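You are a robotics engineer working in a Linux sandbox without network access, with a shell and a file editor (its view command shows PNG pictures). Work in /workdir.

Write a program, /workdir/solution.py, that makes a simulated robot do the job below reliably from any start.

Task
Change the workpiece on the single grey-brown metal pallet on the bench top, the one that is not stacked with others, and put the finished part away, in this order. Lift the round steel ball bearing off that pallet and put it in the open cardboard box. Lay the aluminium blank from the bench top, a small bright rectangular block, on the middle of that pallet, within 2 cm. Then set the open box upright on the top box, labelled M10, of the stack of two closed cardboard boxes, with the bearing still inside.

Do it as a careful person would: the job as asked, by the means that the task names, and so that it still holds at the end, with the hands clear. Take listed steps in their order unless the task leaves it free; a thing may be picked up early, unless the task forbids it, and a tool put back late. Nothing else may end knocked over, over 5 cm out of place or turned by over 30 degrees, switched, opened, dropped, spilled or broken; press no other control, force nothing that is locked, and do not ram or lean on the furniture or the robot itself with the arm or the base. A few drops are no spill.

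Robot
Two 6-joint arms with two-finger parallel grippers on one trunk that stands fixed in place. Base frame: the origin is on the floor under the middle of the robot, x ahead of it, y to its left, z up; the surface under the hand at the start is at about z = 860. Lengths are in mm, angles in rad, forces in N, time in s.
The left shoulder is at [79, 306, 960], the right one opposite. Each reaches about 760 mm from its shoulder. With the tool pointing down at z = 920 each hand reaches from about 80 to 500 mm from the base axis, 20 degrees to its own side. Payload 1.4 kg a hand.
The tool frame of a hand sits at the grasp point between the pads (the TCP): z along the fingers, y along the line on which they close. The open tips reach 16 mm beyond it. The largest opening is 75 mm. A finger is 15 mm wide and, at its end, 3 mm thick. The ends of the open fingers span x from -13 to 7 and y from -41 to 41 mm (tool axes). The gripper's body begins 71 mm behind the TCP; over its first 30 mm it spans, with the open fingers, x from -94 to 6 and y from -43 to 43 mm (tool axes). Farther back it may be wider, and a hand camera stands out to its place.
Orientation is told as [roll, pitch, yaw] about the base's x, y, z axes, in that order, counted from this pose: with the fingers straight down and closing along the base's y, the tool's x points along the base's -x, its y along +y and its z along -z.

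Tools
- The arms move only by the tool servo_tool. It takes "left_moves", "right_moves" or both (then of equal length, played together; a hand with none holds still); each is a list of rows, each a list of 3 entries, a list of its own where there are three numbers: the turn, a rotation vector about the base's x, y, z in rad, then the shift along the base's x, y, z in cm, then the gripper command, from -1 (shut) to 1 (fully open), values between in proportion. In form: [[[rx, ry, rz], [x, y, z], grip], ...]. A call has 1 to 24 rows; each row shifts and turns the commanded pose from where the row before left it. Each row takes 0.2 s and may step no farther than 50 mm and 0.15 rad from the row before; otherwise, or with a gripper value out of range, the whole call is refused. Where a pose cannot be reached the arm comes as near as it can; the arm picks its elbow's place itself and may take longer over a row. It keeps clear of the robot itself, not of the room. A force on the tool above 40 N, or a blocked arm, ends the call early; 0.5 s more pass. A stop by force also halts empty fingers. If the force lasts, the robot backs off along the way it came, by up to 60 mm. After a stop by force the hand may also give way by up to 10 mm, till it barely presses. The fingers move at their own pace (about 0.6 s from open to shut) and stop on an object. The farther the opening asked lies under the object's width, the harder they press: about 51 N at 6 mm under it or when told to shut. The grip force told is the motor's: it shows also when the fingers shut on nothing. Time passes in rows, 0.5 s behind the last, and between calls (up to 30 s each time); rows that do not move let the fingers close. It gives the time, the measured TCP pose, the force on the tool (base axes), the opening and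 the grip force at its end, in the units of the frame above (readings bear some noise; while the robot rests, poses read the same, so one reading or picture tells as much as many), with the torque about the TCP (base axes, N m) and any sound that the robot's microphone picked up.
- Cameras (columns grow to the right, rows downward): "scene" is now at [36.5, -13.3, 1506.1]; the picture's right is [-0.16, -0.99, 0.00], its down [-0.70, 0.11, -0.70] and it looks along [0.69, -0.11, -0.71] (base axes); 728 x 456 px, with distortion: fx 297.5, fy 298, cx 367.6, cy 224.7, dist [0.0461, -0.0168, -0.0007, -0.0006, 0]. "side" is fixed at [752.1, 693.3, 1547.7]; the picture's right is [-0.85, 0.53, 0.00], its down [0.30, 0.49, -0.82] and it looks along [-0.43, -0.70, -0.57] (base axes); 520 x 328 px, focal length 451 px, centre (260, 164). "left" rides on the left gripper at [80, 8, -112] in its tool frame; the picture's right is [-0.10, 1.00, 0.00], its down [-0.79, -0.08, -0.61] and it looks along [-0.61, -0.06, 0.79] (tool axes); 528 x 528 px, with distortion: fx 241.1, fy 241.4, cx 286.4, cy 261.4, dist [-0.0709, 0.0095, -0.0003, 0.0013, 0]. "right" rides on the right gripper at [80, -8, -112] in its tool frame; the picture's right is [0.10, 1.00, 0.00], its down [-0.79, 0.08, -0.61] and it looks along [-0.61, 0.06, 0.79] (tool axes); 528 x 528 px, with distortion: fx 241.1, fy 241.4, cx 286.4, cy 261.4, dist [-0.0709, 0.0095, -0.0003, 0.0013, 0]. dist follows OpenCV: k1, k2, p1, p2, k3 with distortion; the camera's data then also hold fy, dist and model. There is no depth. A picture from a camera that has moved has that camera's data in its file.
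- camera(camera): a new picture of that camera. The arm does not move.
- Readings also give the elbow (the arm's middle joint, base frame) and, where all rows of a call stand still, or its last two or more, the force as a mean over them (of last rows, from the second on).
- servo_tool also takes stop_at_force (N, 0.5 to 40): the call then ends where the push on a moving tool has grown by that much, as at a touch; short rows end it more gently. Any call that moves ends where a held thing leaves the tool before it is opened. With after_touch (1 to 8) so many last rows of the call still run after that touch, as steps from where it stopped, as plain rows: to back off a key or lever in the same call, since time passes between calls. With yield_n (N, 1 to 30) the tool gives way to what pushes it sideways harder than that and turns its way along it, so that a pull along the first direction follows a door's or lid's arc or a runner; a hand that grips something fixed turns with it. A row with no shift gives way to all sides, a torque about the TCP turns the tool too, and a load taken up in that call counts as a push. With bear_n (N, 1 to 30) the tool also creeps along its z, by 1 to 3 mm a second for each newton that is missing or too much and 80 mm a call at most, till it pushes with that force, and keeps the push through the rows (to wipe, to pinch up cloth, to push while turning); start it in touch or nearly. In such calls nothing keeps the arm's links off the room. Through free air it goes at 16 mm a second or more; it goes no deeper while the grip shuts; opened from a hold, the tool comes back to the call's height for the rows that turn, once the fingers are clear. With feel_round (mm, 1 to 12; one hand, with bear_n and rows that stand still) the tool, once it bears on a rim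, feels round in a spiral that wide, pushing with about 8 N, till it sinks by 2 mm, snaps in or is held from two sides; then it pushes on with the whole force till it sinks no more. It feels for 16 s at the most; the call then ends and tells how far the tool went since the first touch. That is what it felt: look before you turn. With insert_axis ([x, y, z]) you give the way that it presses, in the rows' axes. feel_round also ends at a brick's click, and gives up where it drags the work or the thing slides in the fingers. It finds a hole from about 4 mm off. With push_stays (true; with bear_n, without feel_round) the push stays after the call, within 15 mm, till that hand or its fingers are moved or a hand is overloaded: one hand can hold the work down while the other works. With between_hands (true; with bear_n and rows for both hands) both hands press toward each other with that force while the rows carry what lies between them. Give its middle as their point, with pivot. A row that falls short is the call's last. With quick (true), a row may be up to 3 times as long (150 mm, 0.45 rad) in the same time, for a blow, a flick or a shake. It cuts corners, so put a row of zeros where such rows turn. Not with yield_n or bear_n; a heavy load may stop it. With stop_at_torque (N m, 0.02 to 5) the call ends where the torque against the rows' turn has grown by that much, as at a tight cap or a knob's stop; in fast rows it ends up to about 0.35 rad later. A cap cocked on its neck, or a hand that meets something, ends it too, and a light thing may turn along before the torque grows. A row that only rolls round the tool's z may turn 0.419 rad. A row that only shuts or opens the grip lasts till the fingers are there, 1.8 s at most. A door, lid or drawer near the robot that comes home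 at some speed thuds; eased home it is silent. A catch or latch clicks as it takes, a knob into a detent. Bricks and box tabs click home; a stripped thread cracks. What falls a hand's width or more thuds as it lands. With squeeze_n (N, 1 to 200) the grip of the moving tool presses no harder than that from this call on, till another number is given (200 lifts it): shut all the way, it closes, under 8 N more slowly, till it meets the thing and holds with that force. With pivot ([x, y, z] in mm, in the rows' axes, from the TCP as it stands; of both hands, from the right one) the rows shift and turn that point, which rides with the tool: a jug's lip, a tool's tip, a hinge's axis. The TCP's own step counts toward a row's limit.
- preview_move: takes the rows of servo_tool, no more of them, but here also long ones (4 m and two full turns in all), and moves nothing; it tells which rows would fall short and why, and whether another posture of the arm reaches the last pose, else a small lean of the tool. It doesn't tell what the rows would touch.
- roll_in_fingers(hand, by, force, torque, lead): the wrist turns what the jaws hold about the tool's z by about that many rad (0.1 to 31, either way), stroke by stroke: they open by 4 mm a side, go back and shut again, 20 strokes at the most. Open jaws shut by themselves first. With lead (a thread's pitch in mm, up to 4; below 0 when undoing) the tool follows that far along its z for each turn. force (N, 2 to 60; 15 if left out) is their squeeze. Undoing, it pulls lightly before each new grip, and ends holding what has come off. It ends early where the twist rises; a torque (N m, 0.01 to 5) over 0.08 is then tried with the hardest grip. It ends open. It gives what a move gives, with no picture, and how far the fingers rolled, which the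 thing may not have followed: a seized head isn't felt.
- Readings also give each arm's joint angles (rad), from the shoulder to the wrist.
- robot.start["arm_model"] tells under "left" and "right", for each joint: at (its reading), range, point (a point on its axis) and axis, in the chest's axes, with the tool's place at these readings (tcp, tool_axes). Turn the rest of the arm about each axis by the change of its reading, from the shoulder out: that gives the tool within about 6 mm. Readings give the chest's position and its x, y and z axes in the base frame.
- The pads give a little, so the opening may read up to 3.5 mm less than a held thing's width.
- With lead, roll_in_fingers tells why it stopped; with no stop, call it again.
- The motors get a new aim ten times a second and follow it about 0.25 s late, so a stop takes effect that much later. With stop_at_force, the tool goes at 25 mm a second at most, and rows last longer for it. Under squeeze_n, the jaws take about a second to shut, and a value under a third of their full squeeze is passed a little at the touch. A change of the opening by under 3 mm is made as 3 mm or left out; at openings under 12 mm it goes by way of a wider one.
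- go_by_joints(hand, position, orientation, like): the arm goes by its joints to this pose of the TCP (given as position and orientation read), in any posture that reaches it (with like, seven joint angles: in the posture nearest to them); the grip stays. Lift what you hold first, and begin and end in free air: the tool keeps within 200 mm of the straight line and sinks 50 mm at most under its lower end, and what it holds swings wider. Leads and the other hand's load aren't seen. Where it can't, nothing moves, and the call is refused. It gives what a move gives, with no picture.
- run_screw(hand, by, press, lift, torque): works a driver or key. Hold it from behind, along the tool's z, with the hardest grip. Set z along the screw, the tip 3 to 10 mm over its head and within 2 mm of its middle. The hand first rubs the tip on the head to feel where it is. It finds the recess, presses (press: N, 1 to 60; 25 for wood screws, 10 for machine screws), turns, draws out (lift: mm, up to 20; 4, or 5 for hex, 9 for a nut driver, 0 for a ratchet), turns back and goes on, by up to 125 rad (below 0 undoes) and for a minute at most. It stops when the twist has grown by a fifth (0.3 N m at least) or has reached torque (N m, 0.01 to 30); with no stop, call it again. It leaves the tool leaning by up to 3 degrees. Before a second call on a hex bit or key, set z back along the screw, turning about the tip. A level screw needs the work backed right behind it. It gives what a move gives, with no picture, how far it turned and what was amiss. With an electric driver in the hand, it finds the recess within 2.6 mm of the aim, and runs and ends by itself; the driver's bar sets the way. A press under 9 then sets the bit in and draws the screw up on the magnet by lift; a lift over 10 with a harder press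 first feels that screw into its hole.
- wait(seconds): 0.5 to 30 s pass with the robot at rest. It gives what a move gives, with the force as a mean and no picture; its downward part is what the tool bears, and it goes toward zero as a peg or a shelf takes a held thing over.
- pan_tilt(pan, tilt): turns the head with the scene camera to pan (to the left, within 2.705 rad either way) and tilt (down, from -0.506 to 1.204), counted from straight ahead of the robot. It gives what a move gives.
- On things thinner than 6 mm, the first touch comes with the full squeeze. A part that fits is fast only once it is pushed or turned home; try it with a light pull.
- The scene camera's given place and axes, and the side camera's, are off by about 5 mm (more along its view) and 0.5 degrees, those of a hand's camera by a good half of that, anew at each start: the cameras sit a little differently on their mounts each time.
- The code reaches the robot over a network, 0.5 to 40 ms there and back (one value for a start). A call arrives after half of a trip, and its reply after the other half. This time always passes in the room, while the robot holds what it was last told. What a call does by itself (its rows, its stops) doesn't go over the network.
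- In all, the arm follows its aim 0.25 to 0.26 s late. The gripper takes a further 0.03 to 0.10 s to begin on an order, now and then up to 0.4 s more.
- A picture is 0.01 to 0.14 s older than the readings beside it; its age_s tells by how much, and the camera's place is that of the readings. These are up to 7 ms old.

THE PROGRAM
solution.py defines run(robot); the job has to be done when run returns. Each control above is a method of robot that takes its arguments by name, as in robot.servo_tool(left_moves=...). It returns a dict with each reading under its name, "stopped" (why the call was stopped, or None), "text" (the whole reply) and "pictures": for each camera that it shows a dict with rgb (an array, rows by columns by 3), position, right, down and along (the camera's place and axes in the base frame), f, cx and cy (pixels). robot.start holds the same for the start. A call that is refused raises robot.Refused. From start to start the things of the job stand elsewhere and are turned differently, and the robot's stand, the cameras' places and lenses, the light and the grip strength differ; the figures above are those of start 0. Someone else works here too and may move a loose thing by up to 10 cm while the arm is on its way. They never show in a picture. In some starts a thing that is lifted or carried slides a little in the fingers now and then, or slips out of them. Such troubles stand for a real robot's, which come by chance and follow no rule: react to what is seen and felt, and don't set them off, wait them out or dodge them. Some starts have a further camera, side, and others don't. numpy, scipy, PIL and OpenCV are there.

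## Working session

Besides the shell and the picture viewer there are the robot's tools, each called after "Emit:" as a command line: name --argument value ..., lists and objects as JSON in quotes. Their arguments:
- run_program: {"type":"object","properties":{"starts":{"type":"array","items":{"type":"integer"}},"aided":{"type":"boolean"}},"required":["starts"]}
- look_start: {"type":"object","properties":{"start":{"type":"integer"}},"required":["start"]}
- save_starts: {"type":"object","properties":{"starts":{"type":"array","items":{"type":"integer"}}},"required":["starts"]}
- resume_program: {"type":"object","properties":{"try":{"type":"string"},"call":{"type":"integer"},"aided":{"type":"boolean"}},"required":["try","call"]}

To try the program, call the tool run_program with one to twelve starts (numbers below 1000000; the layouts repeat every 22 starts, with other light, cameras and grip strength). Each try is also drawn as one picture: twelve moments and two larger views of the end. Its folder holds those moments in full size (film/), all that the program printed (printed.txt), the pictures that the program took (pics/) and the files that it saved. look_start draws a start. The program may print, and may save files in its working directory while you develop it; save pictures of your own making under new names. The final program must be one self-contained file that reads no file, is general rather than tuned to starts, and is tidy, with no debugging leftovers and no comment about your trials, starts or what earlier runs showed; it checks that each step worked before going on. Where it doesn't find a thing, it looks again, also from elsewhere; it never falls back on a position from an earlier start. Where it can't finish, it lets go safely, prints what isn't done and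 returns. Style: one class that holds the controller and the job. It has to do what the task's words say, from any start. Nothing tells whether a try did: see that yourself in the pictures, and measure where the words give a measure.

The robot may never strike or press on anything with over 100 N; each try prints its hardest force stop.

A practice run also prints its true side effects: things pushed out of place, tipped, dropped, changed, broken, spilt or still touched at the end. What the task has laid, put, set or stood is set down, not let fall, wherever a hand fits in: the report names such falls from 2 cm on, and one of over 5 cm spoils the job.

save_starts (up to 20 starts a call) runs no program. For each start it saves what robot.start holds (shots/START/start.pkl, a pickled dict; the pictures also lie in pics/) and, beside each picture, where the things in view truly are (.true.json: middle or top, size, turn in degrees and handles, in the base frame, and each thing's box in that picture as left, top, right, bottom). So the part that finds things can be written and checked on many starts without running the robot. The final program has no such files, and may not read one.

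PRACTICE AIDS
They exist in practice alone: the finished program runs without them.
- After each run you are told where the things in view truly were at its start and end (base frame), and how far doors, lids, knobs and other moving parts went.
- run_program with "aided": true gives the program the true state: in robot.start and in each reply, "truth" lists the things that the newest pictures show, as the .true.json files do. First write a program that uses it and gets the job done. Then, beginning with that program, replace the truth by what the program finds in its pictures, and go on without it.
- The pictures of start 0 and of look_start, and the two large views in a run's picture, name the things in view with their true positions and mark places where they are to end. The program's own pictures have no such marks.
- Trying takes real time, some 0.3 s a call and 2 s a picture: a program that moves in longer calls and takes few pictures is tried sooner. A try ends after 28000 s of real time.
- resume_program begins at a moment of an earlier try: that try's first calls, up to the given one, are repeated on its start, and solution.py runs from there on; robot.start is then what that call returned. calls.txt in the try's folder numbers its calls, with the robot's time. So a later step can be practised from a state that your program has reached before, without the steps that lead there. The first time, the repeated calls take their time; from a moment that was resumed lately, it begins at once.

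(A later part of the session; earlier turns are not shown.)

```bash
cd /workdir; cat > lib0.py <<'E'
import json,glob,pickle,numpy as np
def truth(s):
    d={}
    for f in glob.glob(f'/workdir/shots/{s}/pics/*.true.json'):
        for t in json.load(open(f))['things']:
            d[(t['name'],tuple(t['centre']))]=t
    return list(d.values())
def start(s): return pickle.load(open(f'/workdir/shots/{s}/start.pkl','rb'))
E
python3 -c "
from lib0 import *
for s in range(40):
    T=truth(s); st=start(s)
    print('==',s,list(st['pictures']),'L',st['left_position'],'R',st['right_position'],st['head pan, tilt'],st['chest position'])
    for t in sorted(T,key=lambda t:t['name']):
        if t['name'] in('ball bearing','packing box','aluminium blank','pallet','stud box'): print('   ',t['name'],t['centre'],t['size'],t['yaw'])
"; python3 -c "
import cv2,scipy,numpy,PIL;print(cv2.__version__,scipy.__version__,numpy.__version__,PIL.__version__)
import importlib
for m in ['torch','sklearn','skimage','matplotlib','numba','mujoco']:
    try: importlib.import_module(m);print(m,'ok')
    except Exception as e: print(m,'no')
"; which gcc g++ cc
```

```text
== 0 ['scene', 'right', 'left', 'side'] L [374.8, 406.8, 890.8] R [306.4, -298.3, 884.8] [-0.161, 0.791] [-0.1, 0.1, 960.0]
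    aluminium blank [365.0, -88.0, 870.0] [60.0, 40.0, 20.0] -3.0
    ball bearing [470.0, -320.0, 899.0] [52.0, 52.0, 15.0] 0.0
    packing box [544.0, -12.0, 900.0] [200.0, 160.0, 80.0] -27.0
    pallet [461.0, -320.0, 876.0] [233.0, 200.0, 32.0] 0.0
    stud box [480.0, 220.0, 965.0] [200.0, 130.0, 70.0] 0.0
    stud box [480.0, 220.0, 895.0] [200.0, 130.0, 70.0] 90.0
== 1 ['scene', 'right', 'left', 'side'] L [302.1, 300.0, 889.8] R [307.1, -302.3, 884.5] [0.031, 0.733] [0.1, -0.1, 960.1]
    aluminium blank [391.0, 69.0, 870.0] [60.0, 40.0, 20.0] 51.0
    ball bearing [520.0, -220.0, 899.0] [52.0, 52.0, 15.0] 0.0
    packing box [571.0, 32.0, 900.0] [200.0, 160.0, 80.0] -19.0
    pallet [511.0, -220.0, 876.0] [233.0, 200.0, 32.0] 0.0
    stud box [530.0, 320.0, 965.0] [200.0, 130.0, 70.0] 0.0
    stud box [530.0, 320.0, 895.0] [200.0, 130.0, 70.0] 90.0
== 2 ['scene', 'right', 'left', 'side'] L [306.9, 302.7, 885.8] R [303.8, -298.1, 885.0] [0.066, 0.871] [0.1, -0.1, 960.0]
    aluminium blank [390.0, -43.0, 870.0] [60.0, 40.0, 20.0] 43.0
    ball bearing [520.0, -220.0, 899.0] [52.0, 52.0, 15.0] 0.0
    packing box [590.0, 64.0, 900.0] [200.0, 160.0, 80.0] 98.0
    pallet [511.0, -220.0, 876.0] [233.0, 200.0, 32.0] 0.0
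    stud box [530.0, 320.0, 965.0] [200.0, 130.0, 70.0] 0.0
    stud box [530.0, 320.0, 895.0] [200.0, 130.0, 70.0] 90.0
== 3 ['scene', 'right', 'left', 'side'] L [304.1, 302.0, 885.0] R [306.2, -300.2, 884.5] [-0.12, 0.904] [-0.2, 0.1, 960.1]
    aluminium blank [406.0, -45.0, 870.0] [60.0, 40.0, 20.0] -75.0
    ball bearing [520.0, -270.0, 899.0] [52.0, 52.0, 15.0] 0.0
    packing box [578.0, 11.0, 900.0] [200.0, 160.0, 80.0] 97.0
    pallet [511.0, -270.0, 876.0] [233.0, 200.0, 32.0] 0.0
    stud box [530.0, 270.0, 965.0] [200.0, 130.0, 70.0] 0.0
    stud box [530.0, 270.0, 895.0] [200.0, 130.0, 70.0] 90.0
== 4 ['scene', 'right', 'left', 'side'] L [307.0, 300.4, 885.6] R [399.1, -297.3, 885.2] [0.056, 0.693] [-0.0, -0.0, 959.9]
    aluminium blank [437.0, -64.0, 870.0] [60.0, 40.0, 20.0] 137.0
    ball bearing [570.0, -270.0, 899.0] [52.0, 52.0, 15.0] 0.0
    packing box [607.0, 11.0, 900.0] [200.0, 160.0, 80.0] 96.0
    pallet [561.0, -270.0, 876.0] [233.0, 200.0, 32.0] 0.0
    stud box [580.0, 270.0, 965.0] [200.0, 130.0, 70.0] 0.0
    stud box [580.0, 270.0, 895.0] [200.0, 130.0, 70.0] 90.0
== 5 ['scene', 'right', 'left', 'side'] L [375.0, 407.4, 891.4] R [306.8, -299.8, 884.5] [0.037, 1.058] [-0.1, -0.1, 959.9]
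    aluminium blank [336.0, -161.0, 870.0] [60.0, 40.0, 20.0] 124.0
    ball bearing [470.0, -320.0, 899.0] [52.0, 52.0, 15.0] 0.0
    packing box [561.0, -24.0, 900.0] [200.0, 160.0, 80.0] -60.0
    pallet [461.0, -320.0, 876.0] [233.0, 200.0, 32.0] 0.0
    stud box [480.0, 220.0, 965.0] [200.0, 130.0, 70.0] 0.0
    stud box [480.0, 220.0, 895.0] [200.0, 130.0, 70.0] 90.0
== 6 ['scene', 'right', 'left', 'side'] L [307.9, 297.7, 885.0] R [306.5, -302.1, 884.4] [-0.122, 0.768] [-0.1, 0.0, 959.8]
    aluminium blank [456.0, -85.0, 870.0] [60.0, 40.0, 20.0] -22.0
    ball bearing [520.0, -270.0, 899.0] [52.0, 52.0, 15.0] 0.0
    packing box [624.0, 3.0, 900.0] [200.0, 160.0, 80.0] 71.0
    pallet [511.0, -270.0, 876.0] [233.0, 200.0, 32.0] 0.0
    stud box [530.0, 270.0, 965.0] [200.0, 130.0, 70.0] 0.0
    stud box [530.0, 270.0, 895.0] [200.0, 130.0, 70.0] 90.0
== 7 ['scene', 'right', 'left', 'side'] L [306.4, 301.2, 886.0] R [306.7, -302.4, 884.5] [0.202, 0.942] [-0.1, -0.2, 960.1]
    aluminium blank [394.0, -58.0, 870.0] [60.0, 40.0, 20.0] 19.0
    ball bearing [520.0, -220.0, 899.0] [52.0, 52.0, 15.0] 0.0
    packing box [576.0, -6.0, 900.0] [200.0, 160.0, 80.0] -176.0
    pallet [511.0, -220.0, 876.0] [233.0, 200.0, 32.0] 0.0
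    stud box [530.0, 320.0, 965.0] [200.0, 130.0, 70.0] 0.0
    stud box [530.0, 320.0, 895.0] [200.0, 130.0, 70.0] 90.0
== 8 ['scene', 'right', 'left', 'side'] L [305.8, 297.5, 885.0] R [306.0, -299.0, 884.5] [0.103, 0.728] [-0.1, 0.0, 959.9]
    aluminium blank [417.0, -12.0, 870.0] [60.0, 40.0, 20.0] 122.0
    ball bearing [520.0, -220.0, 899.0] [52.0, 52.0, 15.0] 0.0
    packing box [614.0, 98.0, 900.0] [200.0, 160.0, 80.0] -166.0
    pallet [511.0, -220.0, 876.0] [233.0, 200.0, 32.0] 0.0
    stud box [530.0, 320.0, 965.0] [200.0, 130.0, 70.0] 0.0
    stud box [530.0, 320.0, 895.0] [200.0, 130.0, 70.0] 90.0
== 9 ['scene', 'right', 'left', 'side'] L [236.7, 462.7, 1034.2] R [308.0, -302.6, 884.8] [-0.079, 0.778] [-0.1, -0.2, 960.2]
    aluminium blank [357.0, -110.0, 870.0] [60.0, 40.0, 20.0] -73.0
    ball bearing [470.0, -270.0, 899.0] [52.0, 52.0, 15.0] 0.0
    packing box [617.0, -11.0, 900.0] [200.0, 160.0, 80.0] 15.0
    pallet [461.0, -270.0, 876.0] [233.0, 200.0, 32.0] 0.0
    stud box [480.0, 270.0, 965.0] [200.0, 130.0, 70.0] 0.0
    stud box [480.0, 270.0, 895.0] [200.0, 130.0, 70.0] 90.0
== 10 ['scene', 'right', 'left', 'side'] L [307.1, 298.2, 885.2] R [306.7, -302.5, 884.6] [-0.007, 0.888] [0.0, -0.0, 959.9]
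    aluminium blank [386.0, -66.0, 870.0] [60.0, 40.0, 20.0] -7.0
    ball bearing [520.0, -220.0, 899.0] [52.0, 52.0, 15.0] 0.0
    packing box [557.0, 81.0, 900.0] [200.0, 160.0, 80.0] 91.0
    pallet [511.0, -220.0, 876.0] [233.0, 200.0, 32.0] 0.0
    stud box [530.0, 320.0, 965.0] [200.0, 130.0, 70.0] 0.0
    stud box [530.0, 320.0, 895.0] [200.0, 130.0, 70.0] 90.0
== 11 ['scene', 'right', 'left', 'side'] L [306.7, 300.3, 885.7] R [303.3, -300.2, 884.4] [-0.119, 0.754] [0.2, 0.1, 959.9]
    aluminium blank [437.0, -11.0, 870.0] [60.0, 40.0, 20.0] 155.0
    ball bearing [520.0, -220.0, 899.0] [52.0, 52.0, 15.0] 0.0
    packing box [620.0, 47.0, 900.0] [200.0, 160.0, 80.0] 13.0
    pallet [511.0, -220.0, 876.0] [233.0, 200.0, 32.0] 0.0
    stud box [530.0, 320.0, 965.0] [200.0, 130.0, 70.0] 0.0
    stud box [530.0, 320.0, 895.0] [200.0, 130.0, 70.0] 90.0
== 12 ['scene', 'right', 'left', 'side'] L [236.9, 463.4, 1035.1] R [306.4, -299.2, 884.3] [0.227, 0.824] [0.0, -0.0, 960.1]
    aluminium blank [341.0, -55.0, 870.0] [60.0, 40.0, 20.0] -84.0
    ball bearing [470.0, -220.0, 899.0] [52.0, 52.0, 15.0] 0.0
    packing box [538.0, 18.0, 900.0] [200.0, 160.0, 80.0] -23.0
    pallet [461.0, -220.0, 876.0] [233.0, 200.0, 32.0] 0.0
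    stud box [480.0, 320.0, 965.0] [200.0, 130.0, 70.0] 0.0
    stud box [480.0, 320.0, 895.0] [200.0, 130.0, 70.0] 90.0
== 13 ['scene', 'right', 'left', 'side'] L [305.2, 300.3, 885.5] R [394.3, -299.6, 884.6] [0.138, 0.728] [-0.0, 0.1, 960.1]
    aluminium blank [432.0, -89.0, 870.0] [60.0, 40.0, 20.0] 106.0
    ball bearing [570.0, -270.0, 899.0] [52.0, 52.0, 15.0] 0.0
    packing box [713.0, 18.0, 900.0] [200.0, 160.0, 80.0] 91.0
    pallet [561.0, -270.0, 876.0] [233.0, 200.0, 32.0] 0.0
    stud box [580.0, 270.0, 965.0] [200.0, 130.0, 70.0] 0.0
    stud box [580.0, 270.0, 895.0] [200.0, 130.0, 70.0] 90.0
== 14 ['scene', 'right', 'left', 'side'] L [308.1, 302.2, 885.4] R [396.9, -300.2, 884.2] [-0.185, 0.941] [0.1, -0.2, 959.8]
    aluminium blank [494.0, -93.0, 870.0] [60.0, 40.0, 20.0] 18.0
    ball bearing [570.0, -270.0, 899.0] [52.0, 52.0, 15.0] 0.0
    packing box [677.0, -8.0, 900.0] [200.0, 160.0, 80.0] -158.0
    pallet [561.0, -270.0, 876.0] [233.0, 200.0, 32.0] 0.0
    stud box [580.0, 270.0, 965.0] [200.0, 130.0, 70.0] 0.0
    stud box [580.0, 270.0, 895.0] [200.0, 130.0, 70.0] 90.0
== 15 ['scene', 'right', 'left', 'side'] L [305.3, 300.9, 884.8] R [398.8, -300.2, 885.4] [0.024, 0.916] [-0.1, 0.1, 959.9]
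    aluminium blank [520.0, -122.0, 870.0] [60.0, 40.0, 20.0] -92.0
    ball bearing [570.0, -270.0, 899.0] [52.0, 52.0, 15.0] 0.0
    packing box [701.0, -7.0, 900.0] [200.0, 160.0, 80.0] -68.0
    pallet [561.0, -270.0, 876.0] [233.0, 200.0, 32.0] 0.0
    stud box [580.0, 270.0, 965.0] [200.0, 130.0, 70.0] 0.0
    stud box [580.0, 270.0, 895.0] [200.0, 130.0, 70.0] 90.0
== 16 ['scene', 'right', 'left', 'side'] L [305.4, 300.2, 884.2] R [398.8, -298.3, 884.6] [-0.056, 0.812] [-0.0, -0.0, 960.1]
    aluminium blank [441.0, -50.0, 870.0] [60.0, 40.0, 20.0] 68.0
    ball bearing [570.0, -270.0, 899.0] [52.0, 52.0, 15.0] 0.0
    packing box [647.0, 11.0, 900.0] [200.0, 160.0, 80.0] 16.0
    pallet [561.0, -270.0, 876.0] [233.0, 200.0, 32.0] 0.0
    stud box [580.0, 270.0, 965.0] [200.0, 130.0, 70.0] 0.0
    stud box [580.0, 270.0, 895.0] [200.0, 130.0, 70.0] 90.0
== 17 ['scene', 'right', 'left', 'side'] L [306.5, 297.7, 884.8] R [306.2, -302.1, 884.5] [0.054, 0.789] [0.0, 0.0, 960.2]
    aluminium blank [379.0, 21.0, 870.0] [60.0, 40.0, 20.0] -90.0
    ball bearing [520.0, -220.0, 899.0] [52.0, 52.0, 15.0] 0.0
    packing box [658.0, 33.0, 900.0] [200.0, 160.0, 80.0] 103.0
    pallet [511.0, -220.0, 876.0] [233.0, 200.0, 32.0] 0.0
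    stud box [530.0, 320.0, 965.0] [200.0, 130.0, 70.0] 0.0
    stud box [530.0, 320.0, 895.0] [200.0, 130.0, 70.0] 90.0
== 18 ['scene', 'right', 'left', 'side'] L [307.9, 297.9, 885.7] R [307.4, -300.7, 884.4] [0.009, 0.77] [-0.1, -0.2, 960.0]
    aluminium blank [400.0, -82.0, 870.0] [60.0, 40.0, 20.0] 84.0
    ball bearing [520.0, -270.0, 899.0] [52.0, 52.0, 15.0] 0.0
    packing box [584.0, 21.0, 900.0] [200.0, 160.0, 80.0] -20.0
    pallet [511.0, -270.0, 876.0] [233.0, 200.0, 32.0] 0.0
    stud box [530.0, 270.0, 965.0] [200.0, 130.0, 70.0] 0.0
    stud box [530.0, 270.0, 895.0] [200.0, 130.0, 70.0] 90.0
== 19 ['scene', 'right', 'left', 'side'] L [379.3, 406.9, 885.9] R [306.3, -300.1, 884.4] [0.04, 0.981] [0.0, -0.0, 959.9]
    aluminium blank [348.0, -92.0, 870.0] [60.0, 40.0, 20.0] -82.0
    ball bearing [470.0, -320.0, 899.0] [52.0, 52.0, 15.0] 0.0
    packing box [539.0, -44.0, 900.0] [200.0, 160.0, 80.0] -139.0
    pallet [461.0, -320.0, 876.0] [233.0, 200.0, 32.0] 0.0
    stud box [480.0, 220.0, 965.0] [200.0, 130.0, 70.0] 0.0
    stud box [480.0, 220.0, 895.0] [200.0, 130.0, 70.0] 90.0
== 20 ['scene', 'right', 'left', 'side'] L [302.0, 301.9, 887.6] R [307.0, -299.8, 884.7] [-0.22, 1.025] [0.0, 0.1, 960.1]
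    aluminium blank [395.0, -109.0, 870.0] [60.0, 40.0, 20.0] 172.0
    ball bearing [520.0, -270.0, 899.0] [52.0, 52.0, 15.0] 0.0
    packing box [659.0, 0.0, 900.0] [200.0, 160.0, 80.0] 68.0
    pallet [511.0, -270.0, 876.0] [233.0, 200.0, 32.0] 0.0
    stud box [530.0, 270.0, 965.0] [200.0, 130.0, 70.0] 0.0
    stud box [530.0, 270.0, 895.0] [200.0, 130.0, 70.0] 90.0
== 21 ['scene', 'right', 'left', 'side'] L [237.2, 463.5, 1034.7] R [305.0, -298.0, 884.6] [-0.176, 0.817] [0.1, 0.2, 960.2]
    aluminium blank [436.0, -121.0, 870.0] [60.0, 40.0, 20.0] -63.0
    ball bearing [470.0, -270.0, 899.0] [52.0, 52.0, 15.0] 0.0
    packing box [550.0, 59.0, 900.0] [200.0, 160.0, 80.0] -2.0
    pallet [461.0, -270.0, 876.0] [233.0, 200.0, 32.0] 0.0
    stud box [480.0, 270.0, 965.0] [200.0, 130.0, 70.0] 0.0
    stud box [480.0, 270.0, 895.0] [200.0, 130.0, 70.0] 90.0
== 22 ['scene', 'right', 'left', 'side'] L [374.0, 407.2, 892.7] R [306.4, -300.3, 884.6] [-0.086, 0.742] [0.0, -0.2, 959.9]
    aluminium blank [365.0, -88.0, 870.0] [60.0, 40.0, 20.0] -3.0
    ball bearing [470.0, -320.0, 899.0] [52.0, 52.0, 15.0] 0.0
    packing box [544.0, -12.0, 900.0] [200.0, 160.0, 80.0] -27.0
    pallet [461.0, -320.0, 876.0] [233.0, 200.0, 32.0] 0.0
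    stud box [480.0, 220.0, 965.0] [200.0, 130.0, 70.0] 0.0
    stud box [480.0, 220.0, 895.0] [200.0, 130.0, 70.0] 90.0
== 23 ['scene', 'right', 'left', 'side'] L [302.1, 301.8, 885.7] R [307.3, -299.6, 884.1] [0.164, 0.955] [0.1, 0.0, 959.8]
    aluminium blank [391.0, 69.0, 870.0] [60.0, 40.0, 20.0] 51.0
    ball bearing [520.0, -220.0, 899.0] [52.0, 52.0, 15.0] 0.0
    packing box [571.0, 32.0, 900.0] [200.0, 160.0, 80.0] -19.0
    pallet [511.0, -220.0, 876.0] [233.0, 200.0, 32.0] 0.0
    stud box [530.0, 320.0, 965.0] [200.0, 130.0, 70.0] 0.0
    stud box [530.0, 320.0, 895.0] [200.0, 130.0, 70.0] 90.0
== 24 ['scene', 'right', 'left', 'side'] L [307.4, 300.8, 885.0] R [303.3, -302.7, 884.2] [0.293, 1.063] [-0.1, -0.1, 959.8]
    aluminium blank [390.0, -43.0, 870.0] [60.0, 40.0, 20.0] 43.0
    ball bearing [520.0, -220.0, 899.0] [52.0, 52.0, 15.0] 0.0
    packing box [590.0, 64.0, 900.0] [200.0, 160.0, 80.0] 98.0
    pallet [511.0, -220.0, 876.0] [233.0, 200.0, 32.0] 0.0
    stud box [530.0, 320.0, 965.0] [200.0, 130.0, 70.0] 0.0
    stud box [530.0, 320.0, 895.0] [200.0, 130.0, 70.0] 90.0
== 25 ['scene', 'right', 'left', 'side'] L [304.4, 297.8, 885.0] R [306.1, -300.5, 884.3] [-0.068, 0.819] [-0.1, 0.1, 960.1]
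    aluminium blank [406.0, -45.0, 870.0] [60.0, 40.0, 20.0] -75.0
    ball bearing [520.0, -270.0, 899.0] [52.0, 52.0, 15.0] 0.0
    packing box [578.0, 11.0, 900.0] [200.0, 160.0, 80.0] 97.0
    pallet [511.0, -270.0, 876.0] [233.0, 200.0, 32.0] 0.0
    stud box [530.0, 270.0, 965.0] [200.0, 130.0, 70.0] 0.0
    stud box [530.0, 270.0, 895.0] [200.0, 130.0, 70.0] 90.0
== 26 ['scene', 'right', 'left', 'side'] L [307.0, 299.1, 885.1] R [398.5, -300.3, 884.6] [-0.115, 0.752] [0.1, 0.0, 960.0]
    aluminium blank [437.0, -64.0, 870.0] [60.0, 40.0, 20.0] 137.0
    ball bearing [570.0, -270.0, 899.0] [52.0, 52.0, 15.0] 0.0
    packing box [607.0, 11.0, 900.0] [200.0, 160.0, 80.0] 96.0
    pallet [561.0, -270.0, 876.0] [233.0, 200.0, 32.0] 0.0
    stud box [580.0, 270.0, 965.0] [200.0, 130.0, 70.0] 0.0
    stud box [580.0, 270.0, 895.0] [200.0, 130.0, 70.0] 90.0
== 27 ['scene', 'right', 'left', 'side'] L [375.9, 405.6, 891.0] R [306.7, -298.2, 884.9] [-0.241, 1.033] [0.0, -0.0, 959.9]
    aluminium blank [336.0, -161.0, 870.0] [60.0, 40.0, 20.0] 124.0
    ball bearing [470.0, -320.0, 899.0] [52.0, 52.0, 15.0] 0.0
    packing box [561.0, -24.0, 900.0] [200.0, 160.0, 80.0] -60.0
    pallet [461.0, -320.0, 876.0] [233.0, 200.0, 32.0] 0.0
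    stud box [480.0, 220.0, 965.0] [200.0, 130.0, 70.0] 0.0
    stud box [480.0, 220.0, 895.0] [200.0, 130.0, 70.0] 90.0
== 28 ['scene', 'right', 'left', 'side'] L [308.3, 299.5, 884.5] R [306.3, -300.6, 883.9] [0.065, 0.869] [-0.0, 0.1, 959.9]
    aluminium blank [456.0, -85.0, 870.0] [60.0, 40.0, 20.0] -22.0
    ball bearing [520.0, -270.0, 899.0] [52.0, 52.0, 15.0] 0.0
    packing box [624.0, 3.0, 900.0] [200.0, 160.0, 80.0] 71.0
    pallet [511.0, -270.0, 876.0] [233.0, 200.0, 32.0] 0.0
    stud box [530.0, 270.0, 965.0] [200.0, 130.0, 70.0] 0.0
    stud box [530.0, 270.0, 895.0] [200.0, 130.0, 70.0] 90.0
== 29 ['scene', 'right', 'left', 'side'] L [306.3, 302.4, 885.9] R [306.8, -300.2, 884.8] [0.229, 0.787] [-0.0, 0.1, 959.9]
    aluminium blank [394.0, -58.0, 870.0] [60.0, 40.0, 20.0] 19.0
    ball bearing [520.0, -220.0, 899.0] [52.0, 52.0, 15.0] 0.0
    packing box [576.0, -6.0, 900.0] [200.0, 160.0, 80.0] -176.0
    pallet [511.0, -220.0, 876.0] [233.0, 200.0, 32.0] 0.0
    stud box [530.0, 320.0, 965.0] [200.0, 130.0, 70.0] 0.0
    stud box [530.0, 320.0, 895.0] [200.0, 130.0, 70.0] 90.0
== 30 ['scene', 'right', 'left', 'side'] L [306.3, 299.3, 885.2] R [306.3, -302.4, 884.3] [0.264, 1.014] [-0.0, 0.1, 959.9]
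    aluminium blank [417.0, -12.0, 870.0] [60.0, 40.0, 20.0] 122.0
    ball bearing [520.0, -220.0, 899.0] [52.0, 52.0, 15.0] 0.0
    packing box [614.0, 98.0, 900.0] [200.0, 160.0, 80.0] -166.0
    pallet [511.0, -220.0, 876.0] [233.0, 200.0, 32.0] 0.0
    stud box [530.0, 320.0, 965.0] [200.0, 130.0, 70.0] 0.0
    stud box [530.0, 320.0, 895.0] [200.0, 130.0, 70.0] 90.0
== 31 ['scene', 'right', 'left', 'side'] L [238.1, 461.1, 1033.9] R [308.1, -300.0, 884.8] [0.164, 0.894] [0.0, 0.0, 960.2]
    aluminium blank [357.0, -110.0, 870.0] [60.0, 40.0, 20.0] -73.0
    ball bearing [470.0, -270.0, 899.0] [52.0, 52.0, 15.0] 0.0
    packing box [617.0, -11.0, 900.0] [200.0, 160.0, 80.0] 15.0
    pallet [461.0, -270.0, 876.0] [233.0, 200.0, 32.0] 0.0
    stud box [480.0, 270.0, 965.0] [200.0, 130.0, 70.0] 0.0
    stud box [480.0, 270.0, 895.0] [200.0, 130.0, 70.0] 90.0
== 32 ['scene', 'right', 'left', 'side'] L [307.0, 302.2, 885.0] R [306.4, -298.2, 884.1] [0.201, 0.972] [0.0, -0.0, 960.0]
    aluminium blank [386.0, -66.0, 870.0] [60.0, 40.0, 20.0] -7.0
    ball bearing [520.0, -220.0, 899.0] [52.0, 52.0, 15.0] 0.0
    packing box [557.0, 81.0, 900.0] [200.0, 160.0, 80.0] 91.0
    pallet [511.0, -220.0, 876.0] [233.0, 200.0, 32.0] 0.0
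    stud box [530.0, 320.0, 965.0] [200.0, 130.0, 70.0] 0.0
    stud box [530.0, 320.0, 895.0] [200.0, 130.0, 70.0] 90.0
== 33 ['scene', 'right', 'left', 'side'] L [306.8, 302.3, 886.1] R [303.7, -300.5, 885.1] [0.0, 0.824] [0.0, -0.0, 960.1]
    aluminium blank [437.0, -11.0, 870.0] [60.0, 40.0, 20.0] 155.0
    ball bearing [520.0, -220.0, 899.0] [52.0, 52.0, 15.0] 0.0
    packing box [620.0, 47.0, 900.0] [200.0, 160.0, 80.0] 13.0
    pallet [511.0, -220.0, 876.0] [233.0, 200.0, 32.0] 0.0
    stud box [530.0, 320.0, 965.0] [200.0, 130.0, 70.0] 0.0
    stud box [530.0, 320.0, 895.0] [200.0, 130.0, 70.0] 90.0
== 34 ['scene', 'right', 'left', 'side'] L [236.8, 463.3, 1034.8] R [306.6, -299.0, 884.3] [0.087, 0.852] [0.1, -0.0, 960.0]
    aluminium blank [341.0, -55.0, 870.0] [60.0, 40.0, 20.0] -84.0
    ball bearing [470.0, -220.0, 899.0] [52.0, 52.0, 15.0] 0.0
    packing box [538.0, 18.0, 900.0] [200.0, 160.0, 80.0] -23.0
    pallet [461.0, -220.0, 876.0] [233.0, 200.0, 32.0] 0.0
    stud box [480.0, 320.0, 965.0] [200.0, 130.0, 70.0] 0.0
    stud box [480.0, 320.0, 895.0] [200.0, 130.0, 70.0] 90.0
== 35 ['scene', 'right', 'left', 'side'] L [304.4, 302.3, 884.8] R [394.0, -302.5, 884.4] [0.017, 0.953] [-0.1, -0.0, 960.2]
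    aluminium blank [432.0, -89.0, 870.0] [60.0, 40.0, 20.0] 106.0
    ball bearing [570.0, -270.0, 899.0] [52.0, 52.0, 15.0] 0.0
    packing box [713.0, 18.0, 900.0] [200.0, 160.0, 80.0] 91.0
    pallet [561.0, -270.0, 876.0] [233.0, 200.0, 32.0] 0.0
    stud box [580.0, 270.0, 965.0] [200.0, 130.0, 70.0] 0.0
    stud box [580.0, 270.0, 895.0] [200.0, 130.0, 70.0] 90.0
== 36 ['scene', 'right', 'left', 'side'] L [308.0, 298.7, 886.4] R [397.6, -299.9, 885.4] [-0.213, 0.84] [0.1, -0.1, 960.2]
    aluminium blank [494.0, -93.0, 870.0] [60.0, 40.0, 20.0] 18.0
    ball bearing [570.0, -270.0, 899.0] [52.0, 52.0, 15.0] 0.0
    packing box [677.0, -8.0, 900.0] [200.0, 160.0, 80.0] -158.0
    pallet [561.0, -270.0, 876.0] [233.0, 200.0, 32.0] 0.0
    stud box [580.0, 270.0, 965.0] [200.0, 130.0, 70.0] 0.0
    stud box [580.0, 270.0, 895.0] [200.0, 130.0, 70.0] 90.0
== 37 ['scene', 'right', 'left', 'side'] L [304.6, 300.9, 884.5] R [397.5, -297.2, 885.0] [-0.07, 0.953] [0.0, -0.1, 960.1]
    aluminium blank [520.0, -122.0, 870.0] [60.0, 40.0, 20.0] -92.0
    ball bearing [570.0, -270.0, 899.0] [52.0, 52.0, 15.0] 0.0
    packing box [701.0, -7.0, 900.0] [200.0, 160.0, 80.0] -68.0
    pallet [561.0, -270.0, 876.0] [233.0, 200.0, 32.0] 0.0
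    stud box [580.0, 270.0, 965.0] [200.0, 130.0, 70.0] 0.0
    stud box [580.0, 270.0, 895.0] [200.0, 130.0, 70.0] 90.0
== 38 ['scene', 'right', 'left', 'side'] L [304.8, 299.8, 884.1] R [399.1, -298.5, 884.7] [0.016, 0.756] [0.0, -0.2, 960.1]
    aluminium blank [441.0, -50.0, 870.0] [60.0, 40.0, 20.0] 68.0
    ball bearing [570.0, -270.0, 899.0] [52.0, 52.0, 15.0] 0.0
    packing box [647.0, 11.0, 900.0] [200.0, 160.0, 80.0] 16.0
    pallet [561.0, -270.0, 876.0] [233.0, 200.0, 32.0] 0.0
    stud box [580.0, 270.0, 965.0] [200.0, 130.0, 70.0] 0.0
    stud box [580.0, 270.0, 895.0] [200.0, 130.0, 70.0] 90.0
== 39 ['scene', 'right', 'left', 'side'] L [305.8, 299.7, 884.8] R [306.2, -299.9, 884.3] [-0.108, 0.735] [0.1, 0.1, 959.8]
    aluminium blank [379.0, 21.0, 870.0] [60.0, 40.0, 20.0] -90.0
    ball bearing [520.0, -220.0, 899.0] [52.0, 52.0, 15.0] 0.0
    packing box [658.0, 33.0, 900.0] [200.0, 160.0, 80.0] 103.0
    pallet [511.0, -220.0, 876.0] [233.0, 200.0, 32.0] 0.0
    stud box [530.0, 320.0, 965.0] [200.0, 130.0, 70.0] 0.0
    stud box [530.0, 320.0, 895.0] [200.0, 130.0, 70.0] 90.0
4.12.0 1.16.1 2.3.5 12.3.0
torch no
sklearn no
skimage no
matplotlib no
numba no
mujoco okwhich: no gcc in (/usr/local/sbin:/usr/local/bin:/usr/sbin:/usr/bin:/sbin:/bin)
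which: no g++ in (/usr/local/sbin:/usr/local/bin:/usr/sbin:/usr/bin:/sbin:/bin)
which: no cc in (/usr/local/sbin:/usr/local/bin:/usr/sbin:/usr/bin:/sbin:/bin)
```

```bash
cd /workdir; mkdir -p v; cat > mont.py <<'E'
import sys,cv2,numpy as np
def mont(files,out,cols=2,scale=1.0,crop=None,labels=None):
    ims=[]
    for i,f in enumerate(files):
        im=cv2.imread(f) if isinstance(f,str) else f
        if crop: im=im[crop[1]:crop[3],crop[0]:crop[2]]
        im=cv2.resize(im,None,fx=scale,fy=scale,interpolation=cv2.INTER_CUBIC if scale>1 else cv2.INTER_AREA)
        lab=labels[i] if labels else (f[-28:] if isinstance(f,str) else str(i))
        cv2.putText(im,lab,(4,14),0,0.45,(0,255,255),1,cv2.LINE_AA)
        ims.append(im)
    h=max(i.shape[0] for i in ims);w=max(i.shape[1] for i in ims)
    rows=(len(ims)+cols-1)//cols
    M=np.zeros((rows*h,cols*w,3),np.uint8)
    for k,i in enumerate(ims): M[k//cols*h:k//cols*h+i.shape[0],k%cols*w:k%cols*w+i.shape[1]]=i
    cv2.imwrite(out,M)
if __name__=='__main__':
    mont(sys.argv[4:],sys.argv[1],int(sys.argv[2]),float(sys.argv[3]))
E
python3 mont.py v/a.png 2 1 shots/{1,4,5,9,13,15}/pics/000_scene.png; python3 mont.py v/b.png 1 2.2 shots/2/pics/000_scene.png;  python3 mont.py v/c.png 2 1.5 shots/{1,4,13,15}/pics/000_side.png
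```

```text
(no output)
```

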